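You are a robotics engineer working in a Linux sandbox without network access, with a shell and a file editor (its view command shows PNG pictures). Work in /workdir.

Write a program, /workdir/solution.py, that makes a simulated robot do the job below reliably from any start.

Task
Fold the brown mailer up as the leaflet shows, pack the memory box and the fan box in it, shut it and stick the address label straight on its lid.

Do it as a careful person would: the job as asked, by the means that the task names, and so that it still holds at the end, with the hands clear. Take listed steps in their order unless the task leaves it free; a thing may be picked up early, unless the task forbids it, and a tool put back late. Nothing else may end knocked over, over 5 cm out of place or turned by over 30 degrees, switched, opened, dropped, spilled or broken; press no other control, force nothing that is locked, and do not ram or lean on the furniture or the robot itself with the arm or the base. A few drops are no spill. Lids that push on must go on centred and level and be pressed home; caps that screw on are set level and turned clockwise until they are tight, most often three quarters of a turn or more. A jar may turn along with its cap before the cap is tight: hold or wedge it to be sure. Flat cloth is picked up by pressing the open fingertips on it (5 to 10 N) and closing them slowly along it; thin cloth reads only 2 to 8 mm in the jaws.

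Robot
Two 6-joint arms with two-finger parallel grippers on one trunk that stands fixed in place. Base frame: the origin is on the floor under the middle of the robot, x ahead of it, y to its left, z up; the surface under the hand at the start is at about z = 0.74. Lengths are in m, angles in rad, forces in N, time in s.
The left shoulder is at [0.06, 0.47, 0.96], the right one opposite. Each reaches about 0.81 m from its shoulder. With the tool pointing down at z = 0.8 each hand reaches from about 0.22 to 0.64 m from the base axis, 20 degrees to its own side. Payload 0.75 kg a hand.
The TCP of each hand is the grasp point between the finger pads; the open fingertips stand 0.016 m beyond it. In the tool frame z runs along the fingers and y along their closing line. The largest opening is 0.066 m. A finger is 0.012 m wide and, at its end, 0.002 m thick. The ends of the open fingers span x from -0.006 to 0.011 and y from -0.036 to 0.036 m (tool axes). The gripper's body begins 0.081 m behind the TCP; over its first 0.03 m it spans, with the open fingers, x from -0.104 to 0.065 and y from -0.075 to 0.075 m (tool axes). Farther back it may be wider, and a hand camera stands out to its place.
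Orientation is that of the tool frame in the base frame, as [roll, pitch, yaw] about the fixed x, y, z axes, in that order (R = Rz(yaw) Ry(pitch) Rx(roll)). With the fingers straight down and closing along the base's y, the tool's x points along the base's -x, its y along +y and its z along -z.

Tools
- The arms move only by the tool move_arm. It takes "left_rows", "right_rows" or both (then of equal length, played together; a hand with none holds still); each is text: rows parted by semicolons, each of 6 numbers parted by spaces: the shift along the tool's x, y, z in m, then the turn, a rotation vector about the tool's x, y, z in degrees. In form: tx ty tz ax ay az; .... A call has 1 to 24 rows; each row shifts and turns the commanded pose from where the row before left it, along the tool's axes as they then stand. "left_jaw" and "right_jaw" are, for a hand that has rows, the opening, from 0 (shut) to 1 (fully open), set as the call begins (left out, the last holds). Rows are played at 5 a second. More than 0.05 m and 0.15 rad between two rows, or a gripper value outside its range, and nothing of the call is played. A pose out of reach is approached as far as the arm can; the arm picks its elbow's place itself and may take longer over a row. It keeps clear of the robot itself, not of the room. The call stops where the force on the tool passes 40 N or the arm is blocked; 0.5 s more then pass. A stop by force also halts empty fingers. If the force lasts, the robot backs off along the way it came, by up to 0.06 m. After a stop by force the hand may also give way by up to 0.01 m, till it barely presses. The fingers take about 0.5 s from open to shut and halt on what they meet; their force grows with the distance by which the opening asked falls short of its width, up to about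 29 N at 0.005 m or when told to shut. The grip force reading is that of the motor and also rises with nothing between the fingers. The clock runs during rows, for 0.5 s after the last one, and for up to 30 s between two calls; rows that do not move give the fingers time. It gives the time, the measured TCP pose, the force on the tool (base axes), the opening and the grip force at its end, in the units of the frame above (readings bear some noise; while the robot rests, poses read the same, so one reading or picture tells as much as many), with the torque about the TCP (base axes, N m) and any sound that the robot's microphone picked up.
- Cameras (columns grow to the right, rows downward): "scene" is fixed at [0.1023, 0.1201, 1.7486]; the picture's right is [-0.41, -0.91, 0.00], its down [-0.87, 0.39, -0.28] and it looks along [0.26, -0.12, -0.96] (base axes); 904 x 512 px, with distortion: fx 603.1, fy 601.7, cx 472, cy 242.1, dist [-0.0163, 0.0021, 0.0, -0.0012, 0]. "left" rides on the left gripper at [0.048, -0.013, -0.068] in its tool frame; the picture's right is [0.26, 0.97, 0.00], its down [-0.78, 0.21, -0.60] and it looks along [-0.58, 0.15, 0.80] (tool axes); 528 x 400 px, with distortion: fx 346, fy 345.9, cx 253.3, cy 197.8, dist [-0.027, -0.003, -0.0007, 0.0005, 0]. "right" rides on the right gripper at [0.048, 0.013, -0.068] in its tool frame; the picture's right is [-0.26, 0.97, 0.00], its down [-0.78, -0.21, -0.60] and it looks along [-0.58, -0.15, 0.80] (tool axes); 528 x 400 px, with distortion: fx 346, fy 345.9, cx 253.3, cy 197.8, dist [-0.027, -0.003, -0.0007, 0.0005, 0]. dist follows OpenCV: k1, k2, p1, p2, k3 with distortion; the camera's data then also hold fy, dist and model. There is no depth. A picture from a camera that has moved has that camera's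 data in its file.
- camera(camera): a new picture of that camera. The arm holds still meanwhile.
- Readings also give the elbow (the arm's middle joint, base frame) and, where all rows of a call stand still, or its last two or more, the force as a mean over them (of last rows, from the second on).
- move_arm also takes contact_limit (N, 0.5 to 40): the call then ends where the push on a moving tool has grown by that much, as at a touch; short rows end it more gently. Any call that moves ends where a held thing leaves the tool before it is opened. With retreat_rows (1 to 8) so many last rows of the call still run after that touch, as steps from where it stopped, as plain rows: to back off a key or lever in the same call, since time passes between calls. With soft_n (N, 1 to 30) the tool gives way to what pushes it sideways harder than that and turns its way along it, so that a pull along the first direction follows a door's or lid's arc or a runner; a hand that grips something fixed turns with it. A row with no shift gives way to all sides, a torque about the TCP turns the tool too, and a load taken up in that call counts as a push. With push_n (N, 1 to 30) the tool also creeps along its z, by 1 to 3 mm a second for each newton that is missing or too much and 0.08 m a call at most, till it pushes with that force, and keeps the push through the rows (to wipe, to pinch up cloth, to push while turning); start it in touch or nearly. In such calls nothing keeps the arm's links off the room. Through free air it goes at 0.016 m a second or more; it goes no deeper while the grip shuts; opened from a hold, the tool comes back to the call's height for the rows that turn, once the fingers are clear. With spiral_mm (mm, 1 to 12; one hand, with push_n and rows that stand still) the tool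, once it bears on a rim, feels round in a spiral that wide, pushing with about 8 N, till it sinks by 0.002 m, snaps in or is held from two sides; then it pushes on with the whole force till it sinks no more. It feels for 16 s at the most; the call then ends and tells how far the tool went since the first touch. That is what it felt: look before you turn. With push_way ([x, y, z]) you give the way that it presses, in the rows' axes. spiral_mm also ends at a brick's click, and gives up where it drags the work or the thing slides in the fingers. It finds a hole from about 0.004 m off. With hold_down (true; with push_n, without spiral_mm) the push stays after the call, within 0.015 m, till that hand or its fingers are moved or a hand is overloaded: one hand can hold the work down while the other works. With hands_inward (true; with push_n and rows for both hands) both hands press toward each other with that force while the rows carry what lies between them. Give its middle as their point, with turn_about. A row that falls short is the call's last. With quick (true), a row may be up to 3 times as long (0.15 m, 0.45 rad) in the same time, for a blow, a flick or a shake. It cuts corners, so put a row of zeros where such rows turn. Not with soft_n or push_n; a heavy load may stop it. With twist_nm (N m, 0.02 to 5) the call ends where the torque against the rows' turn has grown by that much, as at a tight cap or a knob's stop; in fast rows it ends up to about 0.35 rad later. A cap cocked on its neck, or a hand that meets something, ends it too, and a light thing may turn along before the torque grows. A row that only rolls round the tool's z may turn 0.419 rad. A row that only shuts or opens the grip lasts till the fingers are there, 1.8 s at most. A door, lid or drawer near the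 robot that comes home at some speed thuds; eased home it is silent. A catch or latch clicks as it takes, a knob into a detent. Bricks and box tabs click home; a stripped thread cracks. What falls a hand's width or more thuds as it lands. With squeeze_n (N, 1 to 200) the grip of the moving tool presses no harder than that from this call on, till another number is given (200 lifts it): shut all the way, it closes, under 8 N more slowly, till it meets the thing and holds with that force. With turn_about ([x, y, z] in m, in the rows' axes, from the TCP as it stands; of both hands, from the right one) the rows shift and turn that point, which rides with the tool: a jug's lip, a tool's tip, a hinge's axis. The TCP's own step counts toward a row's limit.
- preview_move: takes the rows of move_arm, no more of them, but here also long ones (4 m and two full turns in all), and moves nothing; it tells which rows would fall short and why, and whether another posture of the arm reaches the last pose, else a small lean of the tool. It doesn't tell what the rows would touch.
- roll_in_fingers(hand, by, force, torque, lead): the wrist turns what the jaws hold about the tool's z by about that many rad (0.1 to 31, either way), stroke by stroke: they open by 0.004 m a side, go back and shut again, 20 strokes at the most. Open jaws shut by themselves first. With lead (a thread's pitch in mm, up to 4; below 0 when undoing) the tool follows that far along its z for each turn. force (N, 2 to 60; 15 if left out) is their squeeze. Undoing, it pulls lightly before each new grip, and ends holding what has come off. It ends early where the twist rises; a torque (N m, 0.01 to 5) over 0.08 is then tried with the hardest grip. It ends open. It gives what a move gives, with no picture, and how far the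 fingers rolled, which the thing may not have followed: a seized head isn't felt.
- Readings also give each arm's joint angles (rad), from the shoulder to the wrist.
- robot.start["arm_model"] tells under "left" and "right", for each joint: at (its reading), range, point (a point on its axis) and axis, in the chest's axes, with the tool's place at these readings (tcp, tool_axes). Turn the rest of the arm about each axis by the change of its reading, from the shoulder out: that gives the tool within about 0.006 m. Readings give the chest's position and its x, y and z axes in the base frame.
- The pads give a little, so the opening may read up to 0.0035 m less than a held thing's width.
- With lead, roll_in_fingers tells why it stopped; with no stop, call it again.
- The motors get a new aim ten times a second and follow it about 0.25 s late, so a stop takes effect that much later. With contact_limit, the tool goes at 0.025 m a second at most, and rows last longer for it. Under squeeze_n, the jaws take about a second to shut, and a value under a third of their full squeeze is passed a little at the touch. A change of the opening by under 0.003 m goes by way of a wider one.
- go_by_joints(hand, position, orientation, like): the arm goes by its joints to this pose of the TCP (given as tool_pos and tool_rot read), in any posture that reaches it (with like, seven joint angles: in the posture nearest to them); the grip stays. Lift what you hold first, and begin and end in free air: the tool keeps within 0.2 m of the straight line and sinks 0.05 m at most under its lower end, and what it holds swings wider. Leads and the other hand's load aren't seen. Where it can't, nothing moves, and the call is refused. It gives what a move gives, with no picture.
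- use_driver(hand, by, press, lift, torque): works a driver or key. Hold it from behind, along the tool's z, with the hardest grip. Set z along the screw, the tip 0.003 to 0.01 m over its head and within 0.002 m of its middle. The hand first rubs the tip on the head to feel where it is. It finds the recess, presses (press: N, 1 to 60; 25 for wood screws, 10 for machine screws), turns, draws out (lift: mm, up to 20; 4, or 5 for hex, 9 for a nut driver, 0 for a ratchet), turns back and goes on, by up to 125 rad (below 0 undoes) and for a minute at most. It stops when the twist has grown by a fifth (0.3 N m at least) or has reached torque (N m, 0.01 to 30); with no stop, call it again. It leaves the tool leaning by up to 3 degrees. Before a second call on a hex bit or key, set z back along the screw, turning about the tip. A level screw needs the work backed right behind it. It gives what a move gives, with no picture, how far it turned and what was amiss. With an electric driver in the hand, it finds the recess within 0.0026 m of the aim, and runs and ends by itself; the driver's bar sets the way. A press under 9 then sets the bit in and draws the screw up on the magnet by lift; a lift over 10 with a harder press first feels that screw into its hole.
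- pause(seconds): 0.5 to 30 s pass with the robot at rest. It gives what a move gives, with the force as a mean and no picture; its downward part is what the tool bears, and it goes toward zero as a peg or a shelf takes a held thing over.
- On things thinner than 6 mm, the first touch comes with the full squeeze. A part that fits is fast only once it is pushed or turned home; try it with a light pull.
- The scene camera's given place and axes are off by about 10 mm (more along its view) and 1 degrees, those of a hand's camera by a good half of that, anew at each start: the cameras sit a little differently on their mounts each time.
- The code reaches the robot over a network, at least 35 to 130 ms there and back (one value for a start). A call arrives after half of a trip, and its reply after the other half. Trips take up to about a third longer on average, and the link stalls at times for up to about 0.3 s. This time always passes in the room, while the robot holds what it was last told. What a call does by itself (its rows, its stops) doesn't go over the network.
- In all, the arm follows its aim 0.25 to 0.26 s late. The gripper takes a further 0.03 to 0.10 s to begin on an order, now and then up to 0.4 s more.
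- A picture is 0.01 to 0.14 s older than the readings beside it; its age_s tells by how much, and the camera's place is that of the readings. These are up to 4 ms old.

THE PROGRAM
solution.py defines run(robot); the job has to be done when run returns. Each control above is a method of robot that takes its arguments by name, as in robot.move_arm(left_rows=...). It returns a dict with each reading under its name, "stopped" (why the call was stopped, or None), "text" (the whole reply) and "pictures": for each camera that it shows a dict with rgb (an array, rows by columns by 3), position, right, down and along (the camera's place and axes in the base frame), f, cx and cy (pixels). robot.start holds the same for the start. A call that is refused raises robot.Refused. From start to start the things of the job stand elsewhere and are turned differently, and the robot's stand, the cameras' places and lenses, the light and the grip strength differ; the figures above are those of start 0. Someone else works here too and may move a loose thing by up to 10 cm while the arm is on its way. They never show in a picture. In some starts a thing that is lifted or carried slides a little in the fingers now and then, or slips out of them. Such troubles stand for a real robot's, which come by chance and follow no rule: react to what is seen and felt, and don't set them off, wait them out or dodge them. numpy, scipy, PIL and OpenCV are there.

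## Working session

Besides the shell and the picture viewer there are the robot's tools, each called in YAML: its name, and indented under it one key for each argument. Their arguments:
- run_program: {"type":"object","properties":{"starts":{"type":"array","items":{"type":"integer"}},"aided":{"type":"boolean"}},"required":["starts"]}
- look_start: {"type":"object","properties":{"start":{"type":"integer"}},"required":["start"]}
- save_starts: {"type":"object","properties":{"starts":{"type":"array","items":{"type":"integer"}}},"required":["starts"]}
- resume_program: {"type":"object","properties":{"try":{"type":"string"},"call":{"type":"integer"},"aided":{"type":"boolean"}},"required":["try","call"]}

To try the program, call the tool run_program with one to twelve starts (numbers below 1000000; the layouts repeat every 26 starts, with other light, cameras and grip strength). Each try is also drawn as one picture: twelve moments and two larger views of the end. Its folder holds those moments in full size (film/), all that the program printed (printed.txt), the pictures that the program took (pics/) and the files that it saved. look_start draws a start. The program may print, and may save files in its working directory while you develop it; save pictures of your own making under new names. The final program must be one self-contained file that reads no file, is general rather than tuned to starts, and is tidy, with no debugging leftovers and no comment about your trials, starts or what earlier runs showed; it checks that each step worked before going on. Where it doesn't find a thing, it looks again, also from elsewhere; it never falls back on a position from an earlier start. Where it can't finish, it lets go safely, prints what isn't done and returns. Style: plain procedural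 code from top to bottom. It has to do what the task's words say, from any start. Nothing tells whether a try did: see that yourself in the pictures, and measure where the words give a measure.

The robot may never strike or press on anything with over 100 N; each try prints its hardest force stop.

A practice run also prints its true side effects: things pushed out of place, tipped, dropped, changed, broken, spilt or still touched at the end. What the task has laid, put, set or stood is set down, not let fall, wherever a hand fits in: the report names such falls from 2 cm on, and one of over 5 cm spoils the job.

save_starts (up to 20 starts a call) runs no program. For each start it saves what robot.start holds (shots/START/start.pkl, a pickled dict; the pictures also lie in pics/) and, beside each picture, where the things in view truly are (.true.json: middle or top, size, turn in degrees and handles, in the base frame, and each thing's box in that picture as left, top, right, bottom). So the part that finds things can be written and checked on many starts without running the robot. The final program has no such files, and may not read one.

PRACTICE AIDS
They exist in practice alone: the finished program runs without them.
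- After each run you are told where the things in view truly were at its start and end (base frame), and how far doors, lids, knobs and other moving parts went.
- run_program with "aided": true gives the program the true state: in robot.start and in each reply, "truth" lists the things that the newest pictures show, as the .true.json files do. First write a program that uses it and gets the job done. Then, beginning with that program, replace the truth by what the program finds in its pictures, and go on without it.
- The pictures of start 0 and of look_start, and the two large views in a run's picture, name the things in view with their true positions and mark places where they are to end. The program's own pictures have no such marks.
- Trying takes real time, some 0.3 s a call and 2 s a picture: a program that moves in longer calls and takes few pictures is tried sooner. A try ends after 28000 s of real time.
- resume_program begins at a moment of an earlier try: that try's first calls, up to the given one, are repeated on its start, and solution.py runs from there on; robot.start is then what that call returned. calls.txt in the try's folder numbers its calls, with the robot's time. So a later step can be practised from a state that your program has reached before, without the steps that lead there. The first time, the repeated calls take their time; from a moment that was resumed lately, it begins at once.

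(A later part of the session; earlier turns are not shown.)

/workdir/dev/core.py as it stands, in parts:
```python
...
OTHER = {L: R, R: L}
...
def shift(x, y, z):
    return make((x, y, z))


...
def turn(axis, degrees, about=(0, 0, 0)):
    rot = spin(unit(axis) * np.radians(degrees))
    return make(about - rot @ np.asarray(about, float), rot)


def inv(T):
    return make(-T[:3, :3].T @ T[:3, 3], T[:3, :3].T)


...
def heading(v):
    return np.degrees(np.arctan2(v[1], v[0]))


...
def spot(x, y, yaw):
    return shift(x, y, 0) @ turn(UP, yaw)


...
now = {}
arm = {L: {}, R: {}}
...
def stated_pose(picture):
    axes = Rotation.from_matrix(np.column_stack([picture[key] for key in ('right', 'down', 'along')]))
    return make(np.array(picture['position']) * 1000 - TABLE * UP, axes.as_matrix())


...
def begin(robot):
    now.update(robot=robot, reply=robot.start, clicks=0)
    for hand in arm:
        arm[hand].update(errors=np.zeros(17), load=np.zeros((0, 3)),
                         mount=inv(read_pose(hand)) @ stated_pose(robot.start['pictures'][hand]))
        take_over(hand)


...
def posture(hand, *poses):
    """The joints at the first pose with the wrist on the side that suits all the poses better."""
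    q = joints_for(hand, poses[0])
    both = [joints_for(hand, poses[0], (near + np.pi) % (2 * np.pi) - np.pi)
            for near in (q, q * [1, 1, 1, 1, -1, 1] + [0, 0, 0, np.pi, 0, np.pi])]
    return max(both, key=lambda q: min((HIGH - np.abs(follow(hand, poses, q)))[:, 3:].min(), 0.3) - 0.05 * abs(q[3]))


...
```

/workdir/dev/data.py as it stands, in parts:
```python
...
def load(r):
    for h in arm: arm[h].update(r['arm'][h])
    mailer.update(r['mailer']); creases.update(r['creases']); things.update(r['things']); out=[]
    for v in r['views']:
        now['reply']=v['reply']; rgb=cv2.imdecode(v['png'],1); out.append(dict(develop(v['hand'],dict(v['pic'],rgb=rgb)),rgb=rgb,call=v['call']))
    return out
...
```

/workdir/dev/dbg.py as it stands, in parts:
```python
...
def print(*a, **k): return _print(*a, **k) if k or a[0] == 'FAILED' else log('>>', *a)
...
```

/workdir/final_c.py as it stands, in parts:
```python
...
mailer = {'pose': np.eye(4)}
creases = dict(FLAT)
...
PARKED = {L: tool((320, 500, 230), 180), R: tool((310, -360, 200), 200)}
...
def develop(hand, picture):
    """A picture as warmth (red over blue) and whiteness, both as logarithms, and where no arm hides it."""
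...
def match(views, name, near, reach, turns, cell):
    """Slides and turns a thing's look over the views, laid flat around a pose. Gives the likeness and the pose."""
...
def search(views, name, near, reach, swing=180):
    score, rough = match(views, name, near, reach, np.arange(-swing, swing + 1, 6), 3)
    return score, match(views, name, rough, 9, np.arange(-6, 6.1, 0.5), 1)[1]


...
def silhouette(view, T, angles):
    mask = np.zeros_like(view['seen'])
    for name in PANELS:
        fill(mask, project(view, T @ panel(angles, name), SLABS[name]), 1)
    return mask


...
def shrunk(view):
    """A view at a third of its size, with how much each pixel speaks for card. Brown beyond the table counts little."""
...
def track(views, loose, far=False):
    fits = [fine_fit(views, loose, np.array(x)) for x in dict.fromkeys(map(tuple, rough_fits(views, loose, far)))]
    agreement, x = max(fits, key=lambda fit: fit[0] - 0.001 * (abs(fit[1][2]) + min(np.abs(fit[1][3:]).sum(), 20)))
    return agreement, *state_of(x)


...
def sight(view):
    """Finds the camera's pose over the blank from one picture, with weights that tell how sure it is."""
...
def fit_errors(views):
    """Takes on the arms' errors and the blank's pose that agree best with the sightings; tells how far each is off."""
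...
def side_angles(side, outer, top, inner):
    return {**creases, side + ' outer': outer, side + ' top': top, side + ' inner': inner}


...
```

```bash
cd /workdir && sed -n 1008,1086p solution.py; sed -n 1150,1166p solution.py; sed -n 870,972p solution.py; cat runs/092_start281/pics/581_left.json; echo; sed -n 60,140p dev/dbg.py | cut -c1-220
```

```text
def sight(view):
    """Finds the camera's pose over the blank from one picture, with weights that tell how sure it is."""
    def moved(x):
        return make(C[:3, 3] + x[:3], spin(x[3:] / 200) @ C[:3, :3])

    C = inv(match([view], 'blank', mailer['pose'], 90, np.arange(-12, 13, 3), 6)[1]) @ camera(view)
    for reach in (20, 16, 12, 7, 4, 3, 2):
        pairs = edges(view, inv(C), FLAT, reach)
        fit = least_squares(lambda x: np.r_[misfit(view, inv(moved(x)), FLAT, pairs), x * reach / 90], np.zeros(6),
                            loss='soft_l1', f_scale=reach / 8, max_nfev=12)
        C = moved(fit.x)
    doubt = 4 * np.linalg.inv(fit.jac.T @ fit.jac) + 0.04 * np.eye(6)
    view.update(over=C, weights=np.linalg.cholesky(np.linalg.inv(doubt)).T)
    return np.sum(np.abs(fit.fun) < 1) > max(70, 0.6 * view['sought'])


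def fit_errors(views):
    """Takes on the arms' errors and the blank's pose that agree best with the sightings; tells how far each is off."""
    def residuals(x):
        errors, M = {L: x[3:20] * SPREAD, R: x[20:] * SPREAD}, inv(mailer['pose'] @ spot(*x[:3]))
        parts = [x[:3] / 200, x[3:]]
        for view in views:
            C = M @ camera(view, errors[view['hand']])
            parts.append(view['weights'] @ np.r_[(C - view['over'])[:3, 3], 200 * spin_of(C @ inv(view['over']))])
        return np.concatenate(parts)

    fit = least_squares(residuals, np.r_[0, 0, 0, arm[L]['errors'] / SPREAD, arm[R]['errors'] / SPREAD], max_nfev=12)
    arm[L]['errors'], arm[R]['errors'] = fit.x[3:20] * SPREAD, fit.x[20:] * SPREAD
    mailer['pose'] = mailer['pose'] @ spot(*fit.x[:3])
    return np.linalg.norm(fit.fun[37:].reshape(-1, 6), axis=1)


def varied_views(hand, count):
    """Poses that show much of the blank, with the joints as unlike as can be; the steepest view comes first."""
    corners = apply(mailer['pose'], np.vstack(list(SLABS.values())))
    options = viewpoints(hand, corners, (330, 500 if hand == L else 680), 55, 90)
    if not options:
        raise Failed('the %s hand finds no place to look at the blank from' % hand)
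    joints = np.array([q for _, q in options]) * (2, 2, 2, 1.5, 1.5, 0.7)
    chosen = [np.argmin([(T @ mount(hand))[2, 2] for T, _ in options])]
    while len(chosen) < count:
        chosen.append(np.linalg.norm(joints[:, None] - joints[chosen], axis=2).min(1).argmax())
    return [options[i][0] for i in chosen[:1] + sorted(chosen[1:], key=lambda i: joints[i, 5])]


def area(x, y, half):
    return solid([(x + a, y + b) for a in np.linspace(-half, half, 5) for b in np.linspace(-half, half, 5)], 0)


def find_blank():
    views = []
    for x, y in ((430, 320), (430, 200), (430, 450), (540, 320), (330, 320), (430, 60)):
        views.append(view_of(L, area(x, y, 260), (470, 540), 15))
        for chosen in (views[-1:], views):
            mailer['pose'] = match(chosen, 'blank', spot(420, 300, 0), 300, np.arange(0, 360, 4), 8)[1]
            if sight(views[-1]):
                fit_errors(views[-1:])
                return
    raise Failed('the blank is not seen')


def calibrate():
    for _ in range(3):
        park(R)
        find_blank()
        views = []
        for hand in (L, R):
            park(OTHER[hand])
            for T in varied_views(hand, 10):
                view = view_from(hand, T)
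                if sight(view):
                    views.append(view)
                    if sum(view['hand'] == hand for view in views) < 3:
                        fit_errors(views)
        while min(sum(view['hand'] == hand for view in views) for hand in arm) >= 7:
            off = fit_errors(views)
            if off.max() < 7:
def find_mailer():
    views = calibrate()
    score, things['table'] = match(views, 'table', spot(500, 160, 0), 140, np.arange(-6, 7), 5)
    if score < LOOKS['table'][1]:
        raise Failed('the edges of the table are not seen')
    obstacles['beyond'] = hull(apply(things['table'], solid(oblong(-62, 300, 545, 800), 0, 125)))
    obstacles['wall'] = hull(apply(things['table'], solid(oblong(255, 600, -900, 900), -100, 900)))
    inside = silhouette(views[0], inv(views[0]['over']), FLAT) * views[0]['seen'] > 0
    mailer['brown'] = np.median(views[0]['brown'][inside])
    mailer['frame'] = shrunk(views[3])


def find_things():
    survey(*SHAPES)


# ---------------------------------------------------------------- carrying the boxes


def swaying():
    """The creases that give at a touch."""
    return ('lid',) if creases['left outer'] > 80 else ('back', 'front')


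def state_of(x):
    return mailer['pose'] @ spot(*x[:3]), {name: creases[name] + change for name, change in zip(PANELS, x[3:])}


def changes(loose):
    return np.eye(3 + len(PANELS))[[0, 1, 2] + [3 + list(PANELS).index(name) for name in loose]] * np.r_[
        1, 1, 0.5, np.full(len(PANELS), 1.5)]


def rough_fits(views, loose, far):
    """Changes of the mailer's place and loose creases with which it covers much card in the views."""
    views, moves = [shrunk(view) for view in views], changes(dict.fromkeys([*loose, *swaying()]))
    reluctance = np.array([0.3 if name in loose else 4 for name in PANELS])

    @lru_cache(maxsize=None)
    def overlap(*x):
        M, angles = state_of(x)
        return sum(np.vdot(silhouette(view, view['inverse'] @ M, angles), view['card'])
                   for view in views) - reluctance @ np.abs(x[3:])

    def best(options):
        return max(options, key=lambda x: overlap(*x))

    def scan(x):
        for name, change in zip(loose, moves[3:]):
            options = [x + change * k for k in range(-96, 97, 6)]
            x = best([x] + [option for option in options if -30 < state_of(option)[1][name] < 125])
        return x

    def climb(x):
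        for step in (24, 12, 6, 3):
            for _ in range(8):
                last = x
                for change in step * moves:
                    x = best([x, x + change, x - change])
                if x is last:
                    break
        return x

    still = np.zeros(3 + len(PANELS))
    others = [climb(np.r_[dice.uniform(-90, 90, 2), yaw, still[3:]]) for yaw in (*range(-180, 180, 30), -10, 10) if far]
    others.sort(key=lambda x: abs(x[2]) - overlap(*x))
    return [still, scan(still), *[climb(scan(x)) for x in (climb(scan(still)), climb(still), *others[:3])]]


def fine_fit(views, loose, first):
    """Fits the mailer's outline to the edges nearby; gives the share of it that agrees, the pose and the angles."""
    leeway = [8 if name in loose else 2 if name in (*swaying(), 'back') else 0.4 for name in PANELS]
    spread = np.r_[300, 300, 300, leeway]
    x, inverses = first, [inv(camera(view)) for view in views]

    def misses(x):
        M, angles = state_of(x)
        return np.concatenate([misfit(view, C @ M, angles, found) for view, C, found in zip(views, inverses, pairs)])

    def residuals(x):
        miss = misses(x)
        return np.r_[miss / (1 + (6 * miss / reach) ** 2) ** 0.25, (x - first) / spread]

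    for reach in (9, 7, 5, 3, 2):
        M, angles = state_of(x)
        pairs = [edges(view, C @ M, angles, reach) for view, C in zip(views, inverses)]
        x = least_squares(residuals, x, max_nfev=5).x
    return np.sum(np.abs(misses(x)) < 1.5) / (30 + sum(view['sought'] for view in views)), x


def track(views, loose, far=False):
    fits = [fine_fit(views, loose, np.array(x)) for x in dict.fromkeys(map(tuple, rough_fits(views, loose, far)))]
    agreement, x = max(fits, key=lambda fit: fit[0] - 0.001 * (abs(fit[1][2]) + min(np.abs(fit[1][3:]).sum(), 20)))
    return agreement, *state_of(x)


def telling_views(loose):
    """Two poses, well apart, from which changes of the mailer's place and loose creases alter its outline most."""
    points = np.vstack([apply(placed(name), SLABS[name]) for name in PANELS])
    distance = 150 + 0.45 * np.linalg.norm(np.ptp(points, axis=0))
    options, gains, rays = [], [], []
    for nearest in distance + np.array([-80, 0, 80]):
        if len(options) < 10:
            options += viewpoints(L, points, (nearest, nearest + 100), 45, 30)
    if len(options) < 2:
        raise Failed('there is no place to look at the mailer from')
    variants = [np.zeros(3 + len(PANELS)), *(6 * changes(loose)), *(-56 * changes(loose)[3:])]
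    for T, _ in options:
        masks = [silhouette(mailer['frame'], inv(T @ mount(L)) @ M, angles) * mailer['frame']['seen']
                 for M, angles in map(state_of, variants)]
        gains.append(np.array([np.abs(mask - masks[0]).sum() for mask in masks[1:]]))
        rays.append((T @ mount(L))[:3, 2])

    def worth(pair):
        i, j = pair
        way = span(arm[L]['q'], options[i][1]) + span(options[i][1], options[j][1])
        return np.log(gains[i] + gains[j] + 8).sum() + 3 * min(np.linalg.norm(rays[i] - rays[j]), 0.7) - 0.12 * way

    return [options[i][0] for i in max(permutations(range(len(options)), 2), key=worth)]

{"position": [0.4255, 0.3652, 1.0077], "right": [-0.9689, -0.2094, -0.1313], "down": [-0.2377, 0.9352, 0.2627], "along": [0.0678, 0.2858, -0.9559], "f": 346.0, "cx": 253.3, "cy": 197.8, "fy": 345.9, "dist": [-0.027, -0.003, -0.0007, 0.0005, 0], "model": "radial", "age_s": 0.028}
    M = true_thing('brown mailer'); x = least_squares(lambda x: (apply(M @ spot(*x), A)[:, :2] - B).ravel(), np.zeros(3)).x
    now['G'] = mailer['pose'] @ inv(M @ spot(*x)); log('gauge', xyw(inv(M @ spot(*x)) @ mailer['pose']), x)
TRUE = {'front': 'front wall', 'back': 'back wall', 'tuck': 'tuck flap'}
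for s in SIDE: TRUE.update({s + ' outer': s + ' outer wall', s + ' inner': s + ' inner wall', s + ' top': s + ' wall top', s + ' wing': s + ' lid wing'})
TNAME = {'feeder': 'address label', 'label': 'address label', 'leaflet': 'mailer leaflet'}
def seen_thing(name, score, pose, views, near=None):
    n = TNAME.get(name, name); keep('thing', views, name=name, score=score, pose=pose, near=near); t = now.get('T', {}).get(n)
    log(f"  #{now['calls']} seen", name, '%.2f' % score, xyw(pose) if near is None else 'off' + xyw(inv(near) @ pose), *(['err', xyw(inv(true_thing(n) @ shift(0, -96 * (name == 'leaflet'), 0)) @ pose), 'z%.0f t%.0f' % (t
_track = track
def track(views, loose, far=False):
    t0 = time.process_time(); a, P, A = _track(views, loose, far); t0 = time.process_time() - t0; TA = {}; D = None
    if 'T' in now:
        TA = {n: t['now'] for n in PANELS for t in [now['T'].get('brown mailer ' + TRUE.get(n, n))] if t and t['at'] >= views[0]['call']}; M = true_thing('brown mailer'); D = inv(M) @ P
    dull = [s + p for s in SIDE for p in (' top', ' inner') if creases[s + ' top'] > 75]
    keep('track', views, loose=loose, TA=TA, found=(a, P, A))
    bad = D is not None and (np.hypot(*D[:2, 3]) > 5 or abs(heading(D[:, 0])) > 3 or any(abs(TA[n] - A[n]) > 12 for n in TA if n not in dull) or a < .6)
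    log(f"#{now['calls']} look %.2f %.1fs" % (a, t0), 'moved', xyw(inv(mailer['pose']) @ P), *(['err', xyw(D) + 't%d' % now['T']['brown mailer']['tilt']] if D is not None else []),
        *['%s=%.0f' % (short(n), A[n]) + ('/%.0f' % TA[n] if n in TA else '') for n in PANELS if n in loose or n not in dull and (abs(TA.get(n, A[n]) - A[n]) > 4 + 7 * ('ear' in n) or abs(A[n] - creases[n]) > 4)], 'BAD' 
    return (1, M, {**creases, **{n: A[n] for n in loose}, **TA}) if bad and OVERRIDE else (a, P, A)
_play = play
def play(joints, *a, **k):
    for h, Q in joints.items():
        for q in Q:
            if not allowed(q): log('NOT ALLOWED', h, true_pose(h, q)[:3, 3], np.degrees(q)); break
    return _play(joints, *a, **k)
_travel = travel
def travel(hand, T, *a, **k):
    try: return _travel(hand, T, *a, **k)
    except Failed as e:
        q0, q1 = arm[hand]['q'], posture(hand, T); log('NOWAY', e, np.degrees(q0).round(), np.degrees(q1).round(), [{n: round(float(v)) for n, v in clearances(hand, [q]).items() if v < 25} for q in (q0, q1)]); raise
def mark(name):
    now.setdefault('marks', []).append(name); wait(0.5)
    pickle.dump((arm, {k: v for k, v in now.items() if k not in ('robot',)}, mailer, creases, things, obstacles), open(f'state_{name}.pkl', 'wb')); log('MARK', name, now['calls'], 'clock %.0f cpu %.0f pics' % (now['clock
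def run(robot):
    if robot.start['clock'] < 5: begin(Counted(robot))
    else:
        now.update(robot=Counted(robot), clicks=0)
        a, n, *rest = min((pickle.loads(zlib.decompress(base64.b64decode(s))) for s in STATE), key=lambda s: abs(s[1]['clock'] - robot.start['clock']))
        for h in arm: arm[h].update(a[h])
        now.update(n)
        for d, e in zip((mailer, creases, things, obstacles), rest): d.update(e)
        if 'warmth' in mailer: mailer['brown'] = np.float32(mailer['warmth'] + .15 * (4.3 if mailer.pop('warmth') > .5 else 4.7)); creases.update({k: 0. for k in creases if abs(creases[k]) < 6})
    for step, _ in STEPS:
        if step.__name__ in now.get('marks', []): continue
        now['tries'] = {'fold_left_side': 6, 'fold_right_side': 6, 'fold_front': 7, 'fold_right_wing': 4}.get(step.__name__, 10)
        try: step()
        except Exception:
            log(''.join(traceback.format_exc().splitlines(True)[3:])[-1500:])
            if MOCK: raise
            print('FAILED', step.__name__)
            snap('scene'); return
        if step.__name__ == 'find_mailer': gauge(); log(*[arm[h]['errors'] / SPREAD for h in arm], mailer['brown'])
        mark(step.__name__)
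        if step.__name__ == LAST: break
```

```bash
cd /workdir && cat > /tmp/rf.py <<'E'
import pickle, glob, numpy as np
for f in sorted(glob.glob('runs/08[3-9]_*/data.pkl')+glob.glob('runs/090_*/data.pkl')+glob.glob('runs/078_*/data.pkl')):
    out=[]
    with open(f,'rb') as h:
        while True:
            try: d=pickle.load(h)
            except Exception: break
            p=d['arm']['right']['press'][2]
            if p<-1:
                for v in d['views'][:1]:
                    if 'reply' in v: out.append('%d:%d/%.0f'%(v['call'],-p,np.linalg.norm(v['reply']['right_ft_force'])))
    print(f.split('/')[1],' '.join(out))
E
python3 /tmp/rf.py | cut -c1-200; grep -h "right hand): the force" runs/0[6-9]*/log.txt | cut -c1-120 | head; grep -l "right hand): the force" runs/0[6-9]*/log.txt
```

```text
078_start197 215:22/22 230:22/21 242:22/23 278:22/21 301:22/22 316:22/22 345:22/23 384:18/21 396:18/22 446:18/21 468:18/20 644:18/19 662:18/19 675:18/21
078_start202 184:22/21 201:22/21 214:22/21 251:22/20 275:22/19 290:22/20 323:22/20 370:18/21 381:18/22 431:18/20 454:18/20 640:18/22 656:18/21 669:18/21
078_start209 220:22/22 237:22/22 251:22/23 287:22/22 310:22/22 325:22/23 350:22/22 389:18/21 400:18/20 457:18/22 481:18/22 695:18/21 713:18/22 728:18/21
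078_start213 206:22/20 222:22/20 235:22/22 271:22/21 296:22/21 311:22/22 344:22/24 392:18/20 403:18/21 460:18/21 483:18/22 697:18/21 712:18/21 727:18/21
078_start218 230:22/23 247:22/23 268:22/23 305:22/22 328:22/23 343:22/23 370:22/22 409:18/21 420:18/21 467:18/21 490:18/21 669:18/22 687:18/21 702:18/3 716:18/21
078_start219 211:22/23 226:22/22 238:22/22 276:22/21 299:22/21 314:22/22 347:22/22 385:18/21 397:18/21 446:18/19 469:18/20 631:18/21 649:18/21 662:18/20
078_start220 198:22/22 215:22/23 227:22/24 266:22/21 289:22/22 304:22/23 332:22/18 372:18/20 391:18/22 441:18/21 473:18/22 652:18/21 666:18/21 680:18/21
078_start221 213:22/22 230:22/23 243:22/23 279:22/22 303:22/23 318:22/23 345:22/19 385:18/21 396:18/21 445:18/21 467:18/21 623:18/21 641:18/21 656:18/21
078_start223 211:22/22 226:22/22 239:22/23 275:22/21 298:22/22 313:22/22 338:22/22 376:18/20 394:18/21 443:18/22 465:18/22 622:18/21 636:18/21 651:18/21
078_start228 222:22/22 239:22/22 253:22/22 289:22/21 312:22/23 327:22/22 355:22/20 394:18/22 406:18/20 455:18/20 470:18/21 674:18/21 692:18/22 706:18/21
078_start231 197:22/23 214:22/23 232:22/24 270:22/21 293:22/22 308:22/22 335:22/19 375:18/21 386:18/22 435:18/21 457:18/21
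085_start168 188:22/21 206:22/23 219:22/23 256:22/21 279:22/21 294:22/22 323:22/18 361:18/21 372:18/20 383:18/22 432:18/21 455:18/21 636:18/21 650:18/20 663:18/20
085_start181 182:22/20 201:22/21 214:22/21 250:22/20 275:22/23 290:22/23 321:22/22 357:18/20 374:18/22 421:18/20 443:18/21 634:18/22 651:18/22 664:18/19
085_start197 220:22/20 240:22/23 253:22/23 292:22/20 315:22/21 330:22/21 359:22/18 406:18/20 417:18/21 467:18/21 491:18/21 687:18/22 702:18/21 716:18/20
085_start202 209:22/20 229:22/20 247:22/21 283:22/22 307:22/23 322:22/23 349:22/23 387:18/20 398:18/20 446:18/21 460:18/21 647:18/21 665:18/20 678:18/20
085_start205 194:22/21 213:22/24 234:22/23 270:22/21 293:22/22 308:22/22 336:22/23 377:18/22 389:18/23 436:18/21 459:18/21 632:18/21 647:18/23 663:18/20
085_start210 205:22/21 225:22/22 244:22/21 283:22/19 306:22/21 321:22/21 348:22/22 393:18/22 404:18/22 459:18/21 482:18/20 717:18/21 731:18/21 746:18/20
085_start213 201:22/22 220:22/22 232:22/22 269:22/20 292:22/21 307:22/22 334:22/22 373:18/21 385:18/22 436:18/21 458:18/22 664:18/20 682:18/20 695:18/21
085_start218 236:22/23 255:22/22 268:22/22 305:22/21 328:22/23 343:22/22 371:22/24 411:18/21 422:18/21 472:18/22 495:18/22 631:18/21 647:18/21 660:18/20
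085_start219 205:22/23 224:22/21 237:22/22 274:22/20 299:22/22 314:22/23 341:22/22 378:18/20 397:18/19 447:18/21 471:18/21 606:18/21 624:18/21 639:18/22
085_start221 191:22/24 212:22/24 226:22/24 263:22/22 286:22/22 301:22/22 328:22/24 368:18/21 379:18/21 428:18/22 451:18/21 671:18/21 686:18/21 701:18/21
085_start228 189:22/23 207:22/22 220:22/22 256:22/20 279:22/21 294:22/22 321:22/22 361:18/21 372:18/22 419:18/21 442:18/21 632:18/22 647:18/22 662:18/20
085_start231 192:22/23 210:22/23 223:22/24 258:22/22 281:22/23 296:22/22 323:22/23 363:18/21 374:18/20 424:18/22 446:18/23 613:18/21 632:18/21 645:18/20 725:18/20
087_start232 204:22/22 224:22/23 237:22/23 274:22/20 297:22/21 312:22/22 339:22/23 378:18/22 396:18/22 448:18/20 471:18/21 679:18/21 694:18/21 710:18/20
087_start233 190:22/21 209:22/23 223:22/23 260:22/20 283:22/22 298:22/22 327:22/17 364:18/20 375:18/21 422:18/21 444:18/22 626:18/21 644:18/22 661:18/22
087_start234 212:22/22 230:22/22 244:22/22 282:22/20 305:22/21 320:22/21 348:22/22 387:18/20 398:18/21 446:18/20 469:18/22 629:18/22 643:18/23 658:18/20
087_start235 220:22/21 239:22/22 252:22/21 289:22/20 312:22/21 327:22/21 354:22/21 390:18/21 408:18/21 458:18/22 481:18/22 661:18/22 677:18/21 692:18/21
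087_start236 216:22/21 234:22/23 246:22/23 284:22/19 307:22/20 322:22/20 356:22/18 395:18/19 407:18/19 457:18/20 480:18/19 634:18/20 652:18/22 665:18/21
087_start237 191:22/22 209:22/22 221:22/21 259:22/21 282:22/20 297:22/21 326:22/18 366:18/21 377:18/21 425:18/20 448:18/22 635:18/23 653:18/22 667:18/22 683:18/20 722:18/19
087_start238 234:22/21 254:22/23 266:22/22 302:22/21 325:22/22 340:22/22 370:22/18 410:18/20 428:18/20 479:18/21 502:18/21 681:18/21 699:18/21 714:18/22
087_start239 183:22/22 201:22/23 214:22/23 251:22/20 276:22/23 291:22/22 321:22/18 362:18/20 373:18/22 422:18/21 444:18/21 629:18/22 660:18/16 674:18/21
087_start240 208:22/21 226:22/23 239:22/23 277:22/21 301:22/22 316:22/23 343:22/23 382:18/21 401:18/22 451:18/22 474:18/22 637:18/21 655:18/21 671:18/21 686:18/20
087_start241 202:22/20 221:22/22 233:22/23 272:22/19 296:22/21 311:22/21 340:22/18 387:18/20 405:18/19 456:18/20 479:18/21 658:18/21 672:18/20 687:18/21
087_start242 205:22/21 223:22/23 242:22/23 278:22/21 301:22/22 316:22/21 344:22/22 383:18/20 394:18/22 442:18/20 465:18/20 639:18/20 653:18/19 668:18/19
087_start243 213:22/24 231:22/23 243:22/23 280:22/21 303:22/22 318:22/23 345:22/22 381:18/21 392:18/22 442:18/23 465:18/23 623:18/20 642:18/21 656:18/22
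090_start231 194:22/22 214:22/24 227:22/24 264:22/21 287:22/21 302:22/22 332:15/3 370:18/21 388:18/21 472:18/22 654:18/23 672:18/24 687:18/21
090_start257 188:22/22 206:22/24 219:22/24 264:22/21 287:22/21 302:22/22 332:15/4 380:18/19 391:18/20 462:18/21 479:18/21 501:18/21 694:18/21 710:18/22 724:18/23
090_start267 214:22/22 232:22/23 246:22/23 282:22/20 305:22/22 320:22/22 363:22/24 380:22/24 421:18/21 432:18/22 480:18/19 504:18/20 673:18/21 691:18/22 706:18/22
  !! 340 {'stopped': 'stopped in row 1 (right hand): the force on the tool passed its limit at 40 N (the readings are fr
>> Trying again: stopped in row 1 (right hand): the force on the tool passed its limit at 40 N (the readings are from af
  !! 733 {'stopped': 'stopped in row 3 (right hand): the force on the tool passed its limit at 40 N (the readings are fr
>> Trying again: stopped in row 3 (right hand): the force on the tool passed its limit at 40 N (the readings are from af
  !! 322 {'stopped': 'stopped in row 4 (right hand): the force on the tool passed its limit at 40 N (the readings are fr
INJECT push 5 stopped in row 4 (right hand): the force on the tool passed its limit at 40 N (the readings are from after
  !! 322 {'stopped': 'stopped in row 4 (right hand): the force on the tool passed its limit at 40 N (the readings are fr
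INJECT push 5 stopped in row 4 (right hand): the force on the tool passed its limit at 40 N (the readings are from after
runs/074_start156/log.txt
runs/078_start218/log.txt
runs/090_start231/log.txt
runs/090_start257/log.txt
```

```bash
cd /workdir && for r in 087_start233 087_start238 087_start240; do echo $r; awk '/MARK fold_left_ears/{f=1} /MARK fold_left_side/{f=0} f' runs/$r/log.txt | tail -22 | cut -c1-150; done; grep -B8 -A3 "right hand): the force" runs/078_start218/log.txt | cut -c1-170 | head -16; grep -n "def crease_top" -A14 dev/part_*.py | cut -d- -f3- | cut -c1-170; for s in 289 288 287 284; do python3 - <<E
import re
L=[l.split() for l in open('runs/092_start$s/calls.txt')]
L=[(int(a[0]),float(a[1]),a[3]) for a in L if a[0].isdigit()]
d=[(L[i][0],round(L[i][1]-L[i-1][1],1),L[i][2][0]) for i in range(1,len(L))]
k=[i for i in range(len(d)-2) if d[i][2]=='p' and d[i+2][2]=='p' and 6.3<d[i][1]<7 and 6.3<d[i+2][1]<7][0]
print($s,d[k][0],' '.join('%s%.1f'%(c if c!='m' else '',t) for _,t,c in d[k-10:k+24]))
E
done; python3 - <<E
L=[l.split() for l in open('runs/089_start267/calls.txt')]
L=[(int(a[0]),float(a[1]),a[3]) for a in L if a[0].isdigit()]
d=[(L[i][0],round(L[i][1]-L[i-1][1],1),L[i][2][0]) for i in range(1,len(L))]
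print(' '.join('%s%.1f'%(c if c!='m' else '',t) for _,t,c in d[305:350]))
E
head -3 runs/089_start267/printed.txt | cut -c1-100; cat runs/089_start262/printed.txt | cut -c1-100
```

```text
087_start233
MARK fold_left_ears 264 clock 531 cpu 34 pics 42
  #274 caught l(-191,-13,40)e(0,2,1)F(-5,5,-5)w1.9 f=86 b=85 lfe=82 lt=6 li=45
  #276 swung l(-65,-15,111)e(-5,0,1)F(-4,-5,2)w1.9 lfe=90 lbe=90 lo=90 li=33
  #280 left l(-121,-34,143)e(0,-0,-1)F(-3,6,-2)w23.9 lfe=82 lbe=85 lo=50 lt=1 li=29
#286 look 0.84 1.2s moved (0.0,-0.9,0.5) err (-0.2,0.6,0.2)t0 f=84/83 lo=48 li=31/29 
  #290 deep l(-116,-38,68)e(-3,-0,1)F(-4,4,-2)w2.5 lfe=85 lo=70 lt=6 li=13
  #291 curled l(-117,-37,67)e(-1,1,2)F(-2,-4,6)w3.2 f=81 lt=51 li=20
  #295 left l(-130,-63,136)e(-0,-0,-1)F(-1,1,-4)w35.5 lfe=82 lo=50 lt=27
#301 look 0.78 1.8s moved (0.9,-0.9,-0.0) err (0.7,-0.3,0.1)t0 lo=50 li=20/22 
  #304 upright l(-100,0,85)e(7,0,-1)F(-2,4,-3)w43.9 lfe=90 lbe=90 lo=90 lt=31 li=29
  #305 top l(-98,1,66)e(1,1,2)F(1,-1,7)w44.1 lt=74 li=50
  #309 bear l(-94,3,67)e(-6,3,2)F(-1,7,27)w15.2 lo=87 lt=80 li=32
  #311 bear l(-91,-0,63)e(-3,-0,-2)F(4,3,27)w15.1 lt=87 li=51 ro=-4
  #312 narrow l(-91,-1,61)e(-3,-1,-4)F(4,3,28)w15.4 lt=91
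  !! 313 {'stopped': 'stopped in row 2 (left hand): the held thing left the tool; the commanded pose is now the measured one'}
  #317 forked l(-77,2,23)e(0,2,2)F(1,1,4)w38.0 li=62 ro=-0
  #319 pinched l(-89,1,24)e(1,1,1)F(3,-7,5)w8.4 lt=70 li=110
  !! 321 {'heard': 'click, click'}
  #321 drawn l(-89,1,15)e(2,1,2)F(2,1,17)w8.7 lt=81 li=100
#330 look 0.81 1.1s moved (0.2,0.3,0.2) err (0.4,0.9,0.4)t0 lo=90 li=90 
087_start238
MARK fold_left_ears 306 clock 606 cpu 38 pics 46
  #316 caught l(-194,-13,42)e(-2,2,3)F(-7,5,-4)w2.2 f=86 b=89 lfe=82 lt=7 li=46
  #318 swung l(-64,-14,112)e(-5,1,3)F(-3,-6,6)w2.3 lfe=89 lbe=89 lo=87 li=37
  #322 left l(-122,-32,142)e(-0,2,-1)F(-2,6,-2)w24.1 lfe=82 lbe=85 lo=48 lt=1 li=29
#328 look 0.93 1.2s moved (1.2,-0.9,0.3) err (-0.3,1.0,-0.4)t0 f=84/83 lo=47 li=30/29 
  #332 deep l(-118,-39,68)e(-5,-1,1)F(-4,4,1)w3.0 lo=69 li=17
  #333 curled l(-119,-38,67)e(-3,0,1)F(-1,-2,6)w3.2 f=82 lt=52 li=21
  #337 left l(-129,-64,137)e(1,-1,-0)F(-1,-1,-4)w35.2 lo=48 lt=27
#343 look 0.90 1.3s moved (0.1,0.4,-0.1) err (-0.3,1.3,0.5)t0 lo=47 li=21 
  #347 upright l(-101,1,87)e(6,1,1)F(-2,3,-4)w44.1 lfe=89 lbe=89 lo=89 li=29
  #348 top l(-99,1,67)e(1,1,3)F(1,-0,8)w44.6 lt=71 li=50
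  !! 350 {'stopped': 'stopped in row 2 (left hand): the held thing left the tool; the commanded pose is now the measured one'}
  #353 bear l(-95,2,66)e(-7,2,1)F(0,3,25)w15.3 lt=78 li=30
  #355 bear l(-94,2,66)e(-6,2,1)F(2,4,27)w15.6 lt=83
  #356 narrow l(-91,-1,62)e(-3,-1,-3)F(2,6,25)w14.8 lt=91 li=51 ro=-5
  #360 forked l(-77,4,24)e(0,4,3)F(0,-0,4)w38.0 f=86 b=85 lt=83 li=69 ro=-0
  #362 pinched l(-89,3,25)e(1,3,2)F(5,-4,-0)w8.4 lt=70 li=110
  !! 364 {'heard': 'click, click'}
  #364 drawn l(-89,4,20)e(2,4,7)F(2,-0,19)w8.7 lt=80 li=100
#373 look 0.86 1.7s moved (0.9,2.2,-0.4) err (-0.2,0.9,0.1)t0 lo=90 li=90 
087_start240
MARK fold_left_ears 281 clock 584 cpu 41 pics 44
  #292 caught l(-191,-10,40)e(1,5,1)F(-5,7,-5)w1.9 f=86 b=90 lfe=82 lo=4 lt=6 li=44
  #294 swung l(-65,-14,110)e(-5,1,1)F(-4,-5,3)w2.0 lfe=90 lbe=90 lo=90 li=33
  #298 left l(-122,-33,143)e(-0,0,-1)F(-2,7,-1)w24.0 lfe=82 lbe=84 lo=50 lt=1 li=29
#304 look 0.80 1.2s moved (-0.3,0.4,0.0) err (-1.3,1.5,0.4)t0 lo=49 li=31/29 
  #308 deep l(-116,-38,67)e(-3,0,0)F(-5,4,-1)w2.5 lfe=85 lo=70 lt=5 li=14
  #309 curled l(-116,-37,67)e(-1,1,1)F(-0,-5,5)w2.7 f=81 lt=51 li=20
  #313 left l(-130,-64,134)e(-0,-1,-2)F(1,1,-4)w35.6 lfe=82 lo=50 lt=27
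#319 look 0.83 1.7s moved (0.7,-0.2,0.0) err (-0.0,0.4,0.4)t0 lo=50 li=20/22 
  #322 upright l(-98,1,86)e(9,1,0)F(-2,5,-3)w43.3 b=86 lfe=89 lbe=89 lo=89 lt=31 li=30
  #323 top l(-98,2,67)e(2,2,3)F(2,-1,9)w44.0 lo=84 lt=64 li=54
  #327 bear l(-96,4,66)e(-8,4,1)F(1,8,25)w15.1 lt=79 li=27
  #329 bear l(-96,4,65)e(-8,4,0)F(-1,11,28)w15.8
  #330 narrow l(-95,4,65)e(-7,4,-0)F(-1,9,29)w15.7 lt=83
  #334 forked l(-76,2,20)e(1,2,-1)F(1,1,4)w38.1 lo=89 lt=90 li=61
  #336 pinched l(-89,2,21)e(1,2,-2)F(3,-2,1)w8.3 lt=70 li=110
  !! 338 {'heard': 'click, click'}
  #338 drawn l(-89,1,14)e(2,1,1)F(2,0,17)w8.8 lt=80 li=100
#346 look 0.79 1.2s moved (0.4,-1.1,0.1) err (-0.6,1.1,0.5)t0 lo=90 li=90 
#719 look 0.77 0.5s moved (0.0,-0.8,-0.1) err (0.6,0.3,0.4)t0 l=2/-3 
  #721 (10,75,33) l(-21,34,179)e(-1,3,2)F(3,10,1)w49.7 l=12 t=75
  #722 (16,92,36) l(-21,21,164)e(-1,2,3)F(3,8,1)w49.9 l=16 t=89
  #723 (28,104,42) l(-21,1,141)e(-1,1,3)F(2,6,2)w50.3 l=31 t=100
  #726 (45,112,42) l(-19,-11,115)e(2,0,4)F(-1,-2,4)w50.4 l=46 t=110
  #728 (55,113,42) l(-19,-17,102)e(1,1,2)F(2,3,1)w50.3 l=55
  #730 (65,109,42) l(-20,-23,88)e(0,1,1)F(0,0,6)w50.3 l=66
  #731 on lid l(-19,-27,92)e(1,2,2)F(-2,-5,4)w49.8 t=98
  !! 733 {'stopped': 'stopped in row 3 (right hand): the force on the tool passed its limit at 40 N (the readings are from after the'}
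>> Trying again: stopped in row 3 (right hand): the force on the tool passed its limit at 40 N (the readings are from after the stop); the commanded pose is now the measu
#742 look 0.82 1.9s moved (0.3,4.8,-0.8) err (1.3,1.1,0.5)t0 l=128/97 t=55/82 BAD
MARK shut 743 clock 1461 cpu 77 pics 100
#759 look 0.82 0.8s moved (-1.7,1.0,-7.4) err (0.0,0.8,0.4)t0 b=85/85 l=91/97 t=90/82 lw=90/95 
dev/part_6erect.py:512:def crease_top(side):
    """One fingertip keeps the outer wall upright while the other bears on its narrow top, which gives only slowly."""
    move(L, fork(side, 87, 62, 90, 14), fork(side, 88, 68, 90, 45), step=4, angle=4)
    grip(L, 11.5)
    move(L, fork(side, 88, 65, 90, 45), step=1)
    for newtons in (18, 22):
        bear(L, newtons)
        tell('bear', [L])
        wait(6)
    tell('narrow', [L])
    move(L, fork(side, 88, 67, 90, 45), step=1, press=0 * UP)
    grip(L, 44)


def press_ridge(side):
288 334 p1.1 c0.1 5.7 4.0 1.0 2.4 3.0 1.2 1.3 1.7 p6.6 1.2 p6.6 0.9 2.1 2.1 2.6 2.0 1.0 1.0 1.8 1.0 1.1 5.4 p1.1 c0.1 3.8 p1.1 c0.1 2.3 0.8 3.6 5.7 1.6
287 308 p1.1 c0.0 5.2 4.0 0.8 2.3 3.2 1.2 1.3 1.7 p6.5 1.2 p6.5 1.0 1.1 2.2 3.3 2.0 1.0 0.9 2.3 0.9 1.2 4.0 p1.0 c0.0 2.4 p1.1 c0.0 2.2 0.7 3.4 5.1 1.3
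284 312 c0.1 7.5 2.0 4.0 1.1 2.4 3.0 1.2 1.5 1.8 p6.6 1.2 p6.6 2.0 1.0 1.7 2.2 2.6 1.6 1.0 1.6 1.8 1.0 1.2 g1.0 4.1 p1.1 c0.1 2.1 p1.1 c0.1 2.3 0.8 g0.8
c0.1 5.3 4.2 0.8 2.4 3.1 2.4 1.5 1.2 p6.6 1.7 p6.6 1.1 1.2 2.2 2.7 1.1 1.0 2.1 g1.0 5.2 p1.1 c0.1 2.1 p1.1 c0.2 6.8 0.8 1.2 0.8 0.9 0.8 1.5 1.2 p5.6 1.5 1.2 0.9 g0.9 3.7 5.5 3.0 1.5 1.2 5.5
Trying again: stopped in row 3 (right hand): the force on the tool passed its limit at 40 N (the rea
Trying again: stopped in row 4 (left hand): the force on the tool passed its limit at 46 N (the read
Trying again: stopped in row 4 (left hand): the force on the tool passed its limit at 45 N (the read
Trying again: stopped in row 3 (right hand): the force on the tool passed its limit at 40 N (the reaTraceback (most recent call last):
  File "<stdin>", line 5, in <module>
IndexError: list index out of range
```

```bash
cd /workdir && cat > dev/replay.py <<'E'
import sys, json, glob, os, pickle, numpy as np, cv2
sys.path.insert(0,'/workdir')
import importlib
S=importlib.import_module(os.environ.get('MOD','final_c'))
from scipy.spatial.transform import Rotation
L,R=S.L,S.R
def pic(run,n,hand='left'):
    p=json.load(open(f'{run}/pics/{n:03d}_{hand}.json')); p['rgb']=cv2.imread(f'{run}/pics/{n:03d}_{hand}.png')[...,::-1].copy(); return p
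def start():
    st=pickle.load(open(glob.glob('/workdir/shots/*/start.pkl')[0],'rb'))
    class Rb: start=st
    S.begin(Rb); S.now['reply']=dict(st)
def setq(hand,q):
    S.now['reply'][hand+'_joint angles']=list(np.insert(q,2,0)); S.arm[hand]['q']=q
def view(run,n,hand='left'):
    p=pic(run,n,hand); T=S.stated_pose(p)@S.inv(S.arm[hand]['mount'])
    e=S.arm[hand]['errors']; S.arm[hand]['errors']=np.zeros(17)
    setq(hand,S.posture(hand,T@S.TIP)); S.arm[hand]['errors']=e
    setq(S.OTHER[hand],S.posture(S.OTHER[hand],S.PARKED[S.OTHER[hand]]))
    return S.develop(hand,p)
def calibrate(run,x,y,yaw):
    start(); S.mailer.pop('brown',None); S.mailer['pose']=S.spot(x,y,yaw); views=[]
    ns=sorted(int(os.path.basename(f)[:3]) for f in glob.glob(run+'/pics/0*_left.png'))[1:12]
    for n in ns:
        v=view(run,n)
        if S.sight(v):
            views.append(v)
            if len(views)<3: S.fit_errors(views)
    off=S.fit_errors(views)
    while off.max()>7: views.pop(off.argmax()); off=S.fit_errors(views)
    print('cal',len(views),off.round(1))
    inside=S.silhouette(views[0],S.inv(views[0]['over']),S.FLAT)*views[0]['seen']>0
    S.mailer['brown']=np.median(views[0]['brown'][inside]); S.mailer['frame']=S.shrunk(views[3])
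def xyw(T): return '(%.1f,%.1f,%.1f)'%(*T[:2,3],S.heading(T[:,0]))
def tray():
    for s in (L,R): S.creases.update({**S.side_angles(s,90,93,87),s+' front ear':90,s+' back ear':90,'front':86})
    S.creases.update({'back':86,'right wing':93,'lid':0}); S.mailer['pose']=S.PACKING
E
cat > /tmp/r1.py <<'E'
import sys; sys.path.insert(0,'/workdir/dev')
from replay import *
for run,p0,name,z,seq in (('runs/092_start281',(353,404,-97),'memory box',3,[(541,544,None),(575,578,581),(599,602,605)]),('runs/091_start271',None,'fan box',20,[(598,601,604),(616,619,622),(689,692,695)])):
    if p0 is None:
        start(); v=view(run,7); P=S.match([v],'blank',S.spot(420,300,0),300,np.arange(0,360,4),8)[1]; p0=(*P[:2,3],S.heading(P[:,0]))
    calibrate(run,*p0); tray()
    for a,b,c in seq:
        ag,P,A=S.track([view(run,a),view(run,b)],())
        print(a,'%.2f'%ag,xyw(P),round(A['back']),round(A['lid'])); S.mailer['pose']=P; S.creases.update(back=A['back'],lid=A['lid'])
        if c:
            v=view(run,c)
            for flip in (0,180):
                sc,B=S.search([v],name,P@S.shift(-1,-4,z)@S.turn(S.UP,flip),40,30); print('   ',c,flip,'%.2f'%sc,xyw(S.inv(P)@B))
E
python3 /tmp/r1.py
```

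```text
cal 11 [1.  1.3 0.8 1.5 0.5 1.  0.6 1.3 2.7 1.4 1.5]Traceback (most recent call last):
  File "/tmp/r1.py", line 6, in <module>
    calibrate(run,*p0); tray()
    ~~~~~~~~~^^^^^^^^^
  File "/workdir/dev/replay.py", line 33, in calibrate
    S.mailer['brown']=np.median(views[0]['brown'][inside]); S.mailer['frame']=S.shrunk(views[3])
                                                                              ~~~~~~~~^^^^^^^^^^
  File "/workdir/final_c.py", line 865, in shrunk
    lens, C = view['lens'] / [[3], [3], [1]], inv(things['table']) @ camera(view)
                                                  ~~~~~~^^^^^^^^^
KeyError: 'table'
```

```bash
cd /workdir && sed -i "s/^    inside=S.silhouette/    S.things['table']=S.match(views,'table',S.spot(500,160,0),140,np.arange(-6,7),5)[1]\n    inside=S.silhouette/" dev/replay.py && python3 /tmp/r1.py; python3 - <<E
L=[l.split() for l in open('runs/092_start289/calls.txt')]
L=[(int(a[0]),float(a[1]),a[3]) for a in L if a[0].isdigit()]
d=[(L[i][0],round(L[i][1]-L[i-1][1],1),L[i][2][0]) for i in range(1,len(L))]
print(' '.join('%d:%s%.1f'%(n,c if c!='m' else '',t) for n,t,c in d[296:336]))
E
ls runs/092_start289/film
```

```text
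cal 11 [1.  1.3 0.8 1.5 0.5 1.  0.6 1.3 2.7 1.4 1.5]
541 0.80 (444.1,389.2,-72.4) 86 -7
575 0.87 (438.7,389.2,-69.9) 86 -6
    581 0 0.68 (-6.0,1.0,-1.0)
    581 180 0.58 (-6.0,14.0,179.0)
599 0.84 (452.4,390.5,-69.9) 90 -10
    605 0 0.63 (-1.0,16.0,-1.5)
    605 180 0.50 (3.0,29.0,178.5)
cal 11 [0.3 1.1 0.5 0.5 0.8 0.7 0.5 1.  0.4 1.  1.1]
598 0.81 (434.3,404.9,-70.1) 84 -6
    604 0 0.52 (-28.0,-1.0,1.0)
    604 180 0.77 (12.0,0.0,-179.0)
616 0.89 (432.2,400.8,-68.3) 85 -7
    622 0 0.45 (24.0,-4.0,-1.0)
    622 180 0.90 (36.0,-4.0,-179.5)
689 0.88 (424.0,399.7,-65.5) 86 -8
    695 0 0.38 (-29.0,3.0,-0.5)
    695 180 0.73 (-0.0,3.0,-179.5)
298:p1.0 299:c0.0 300:4.2 301:p1.1 302:c0.0 303:7.4 304:1.7 305:3.9 306:0.8 307:2.3 308:3.0 309:1.1 310:1.4 311:1.6 312:p0.8 313:1.1 314:p6.6 315:1.1 316:1.0 317:1.3 318:2.1 319:2.6 320:1.5 321:1.0 322:0.9 323:1.8 324:1.6 325:1.1 326:1.0 327:1.7 328:1.4 329:1.1 330:1.0 331:1.7 332:1.4 333:1.2 334:g0.9 335:4.2 336:p1.1 337:c0.0
00_0s.png
01_40s.png
02_62s.png
03_104s.png
04_137s.png
05_194s.png
06_241s.png
07_343s.png
08_426s.png
09_597s.png
10_700s.png
11_796s.png
```

```bash
cd /workdir; grep -h "'stopped'" runs/*/log.txt runs/*/printed.txt 2>/dev/null | grep -v "in row" | cut -c1-160 | sort | uniq | head; cat > /tmp/cl.py <<'E'
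import sys,glob,os
run,a,b=sys.argv[1],int(sys.argv[2]),int(sys.argv[3])
L=[l.split() for l in open(run+'/calls.txt')]; L=[(int(x[0]),float(x[1]),x[3]) for x in L if x[0].isdigit()]
P=sorted(int(os.path.basename(f).split('_')[0]) for f in glob.glob(run+'/pics/*.png'))[3:]
out=[];k=0;last=0
for i in range(1,len(L)):
    c=L[i][2][0]
    if c=='c': last=P[k]; k+=1; s='[%d@%d]'%(last,L[i][0])
    else: s='%s%.1f'%(c if c!='m' else '',L[i][1]-L[i-1][1])
    if a<=last<b: out.append(s)
print(' '.join(out))
E
python3 /tmp/cl.py runs/092_start285 703 800; python3 /tmp/cl.py runs/092_start283 660 770; sed -n 1168,1186p solution.py; sed -n 1255,1286p solution.py; cat > /tmp/fl.py <<'E'
import sys; sys.path.insert(0,'/workdir/dev')
from replay import *
from multiprocessing import Pool
def one(f):
    out=[]; start()
    with open(f,'rb') as h:
        while True:
            try: d=pickle.load(h)
            except Exception: break
            if d['kind']!='thing' or d['near'] is None or d['name'] not in ('memory box','fan box','feeder') or len(d['views'])!=1 or 'png' not in d['views'][0]: continue
            v=d['views'][0]
            for hh in S.arm: S.arm[hh].update(d['arm'][hh])
            S.mailer.update(d['mailer']); S.now['reply']=v['reply']
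            if S.stated_pose(v['pic'])[2,3]<190 : continue
            V=S.develop(v['hand'],dict(v['pic'],rgb=cv2.imdecode(v['png'],1)))
            t=d['T'][{'feeder':'address label'}.get(d['name'],d['name'])]
            sc=[S.search([V],d['name'],d['near']@S.turn(S.UP,a),40,30)[0] for a in (0,180)]
            flipped=abs((S.heading(d['near'][:,0])-t['yaw']+180)%360-180)>90
            out.append((d['name'],flipped,sc[int(flipped)],sc[1-int(flipped)],f.split('/')[1]))
    return out
if __name__=='__main__':
    R_=sum(Pool(4).map(one,sorted(glob.glob('/workdir/runs/08[57]_*/data.pkl')+glob.glob('/workdir/runs/090_*/data.pkl')+glob.glob('/workdir/runs/078_*/data.pkl'))),[])
    for n in ('memory box','fan box','feeder'):
        r=[x for x in R_ if x[0]==n]
        print(n,len(r),'flipped beliefs',sum(x[1] for x in r),'margins',np.sort([x[2]-x[3] for x in r])[:8].round(2),'min right',np.sort([x[2] for x in r])[:4].round(2))
E
timeout 200 python3 /tmp/fl.py
```

```text
dict_keys(['stopped', 'text', 'taken', 'truth', 'pictures'])
{'stopped': None, 'text': 'left hand would fall short: row 2 (row 2: joint 2 at its end (1 is at the shoulder); short by 0.268 m and 0.0 rad; no clear posture r
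[703@642] 2.6 p1.0 [707@645] 2.1 0.9 1.0 1.6 0.7 1.0 0.7 0.9 1.2 4.3 p1.1 [719@657] 2.2 p1.1 [722@660] 2.8 2.1 1.7 1.8 1.8 0.7 0.8 2.3 1.3 1.4 2.3 1.3 2.7 2.8 1.4 1.0 1.9 g1.0 1.9 p1.1 [743@681] 2.0 p1.0 [746@684] 2.5 0.7 g0.8 1.2 1.5 0.8 0.9 1.2 1.5 p1.0 [757@695] 5.4 p1.0 [761@698] 5.7 2.2 1.8 1.8 1.8 0.7 1.8 0.7 1.8 0.7 2.4 2.3 1.2 p8.5 1.5 0.7 2.1 2.2 2.1 p1.1 [782@719] 5.2 p1.1 [785@722] 3.3 g1.2 2.5 5.5 1.4 4.7 1.0 3.1 p1.1 [796@732] 3.6 p1.1 [799@735] 6.6 2.9 1.4 p6.5 2.0 3.2 3.1 p1.0
[672@614] 1.8 p1.1 [675@617] 5.3 g1.2 3.2 1.6 1.2 5.4 p7.6 2.8 1.2 1.0 2.5 g1.3 2.4 p1.0 [691@632] 4.9 p1.1 [694@635] 2.4 0.7 1.0 1.6 1.0 0.8 0.7 1.0 1.3 1.7 p1.1 [706@647] 4.8 p1.0 [709@650] 2.5 2.2 1.8 1.7 1.8 0.8 0.8 1.8 0.8 0.8 1.9 0.8 1.9 2.4 1.2 p8.6 1.5 0.8 2.2 2.2 1.9 p1.1 [733@673] 5.4 p1.1 [736@676] 2.3 g1.2 2.6 5.6 1.0 4.4 1.0 3.0 p1.1 [746@686] 2.0 p1.1 [749@689] 4.8 2.8 1.2 p6.6 2.0 3.2 3.9 p1.1 [759@698] 3.2 g1.2 1.4 1.6 1.0 0.8 0.7 0.8 2.1 1.0 1.0 1.0 1.0 5.4 1.6 2.7 1.4 0.8 0.8 0.8 3.5 p1.0
def easy(hand, T, name):
    return posture(hand, T)[4] > 0 and ease(hand, [behind(T, 45), T], 66, [name, 'other arm']) > 2


# Where a box is hard to get at, the jaws may stand a little turned or leaning; they bring it into line as they shut.
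SLANTS = [np.eye(4), turn(UP, 10), turn(UP, -10),
          *[shift(0, 0, 3) @ turn((1, 0, 0), lean, (0, 0, 10)) for lean in (7, -7)]]
HOLDS = [tool((along, 0, 6), roll, tilt)
         for along in (0, 18, -18) for tilt in (0, 15, -15, 32, -32, 48, -48) for roll in (0, 180)]
MIDDLE = spot(310, 30, 0)
PLACES = sorted((spot(*place) for place in product(range(250, 580, 15), range(-330, 160, 15),
                                                   (90, 60, 120, 30, 150, 0))), key=lambda T: apart(T, MIDDLE))


def grasps(hand, name, pose, holds=HOLDS, slants=SLANTS):
    """The ways in which a hand can take a box across its width: the box's slant, and the hand in the box's frame."""
    return ((slant, hold) for slant in slants for hold in holds if easy(hand, pose @ slant @ hold, name))


def draw_out(name):
    """Drags a box that lies too hemmed in for the jaws a little toward the robot, the fingertips pressed on it."""
    top = apply(things[name], (0, 0, SHAPES[name][:, 2].max()))
    ends = [shift(-40, across, 0) @ things[name] for across in (0, 25, -25)]
    for end, hand, tilt in product(free(name, ends, 6), (R, L), (25, 38, 50)):
        toward, way = heading(top - SHOULDER[hand]), (end - things[name])[:3, 3]
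        T = tool(top - 0.2 * way + 2 * UP, toward + 180, tilt, toward)
        if ease(hand, [above(T, 25), T, make(way) @ T], 12, [name, 'other arm']) > 5:
            park(OTHER[hand])
            travel(hand, above(T, 25), 12)
            slide(hand, T, way, 9)
            note(name, end)
            locate(hand, name)
            return
    raise Failed('no hand reaches the ' + name)


def shift_box(hand, name, suits):
    """Lays a box at the first free place that suits and that the hand can bring it to; tells whether there is one."""
    if any(grasps(hand, name, things[name])) and not locate(hand, name):
        return True
    ways = list(grasps(hand, name, things[name]))
    ways = [way for i, way in enumerate(ways) if not any(way[1] is hold for _, hold in ways[:i])]
    for place in filter(suits, islice(free(name, PLACES, 22), 600 if ways else 0)):
        for (slant, hold), end in product(ways, (place, place @ turn(UP, 180))):
            if easy(hand, end @ hold, name):
                bring_box(hand, name, slant, hold, above(end, 22))
                set_down(hand, name, hold, end)
                return True
    return False


memory box 2 flipped beliefs 0 margins [-0.03  0.  ] min right [0.18 0.27]
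fan box 1 flipped beliefs 0 margins [0.39] min right [0.51]
feeder 0 flipped beliefs 0 margins [] min right []
```

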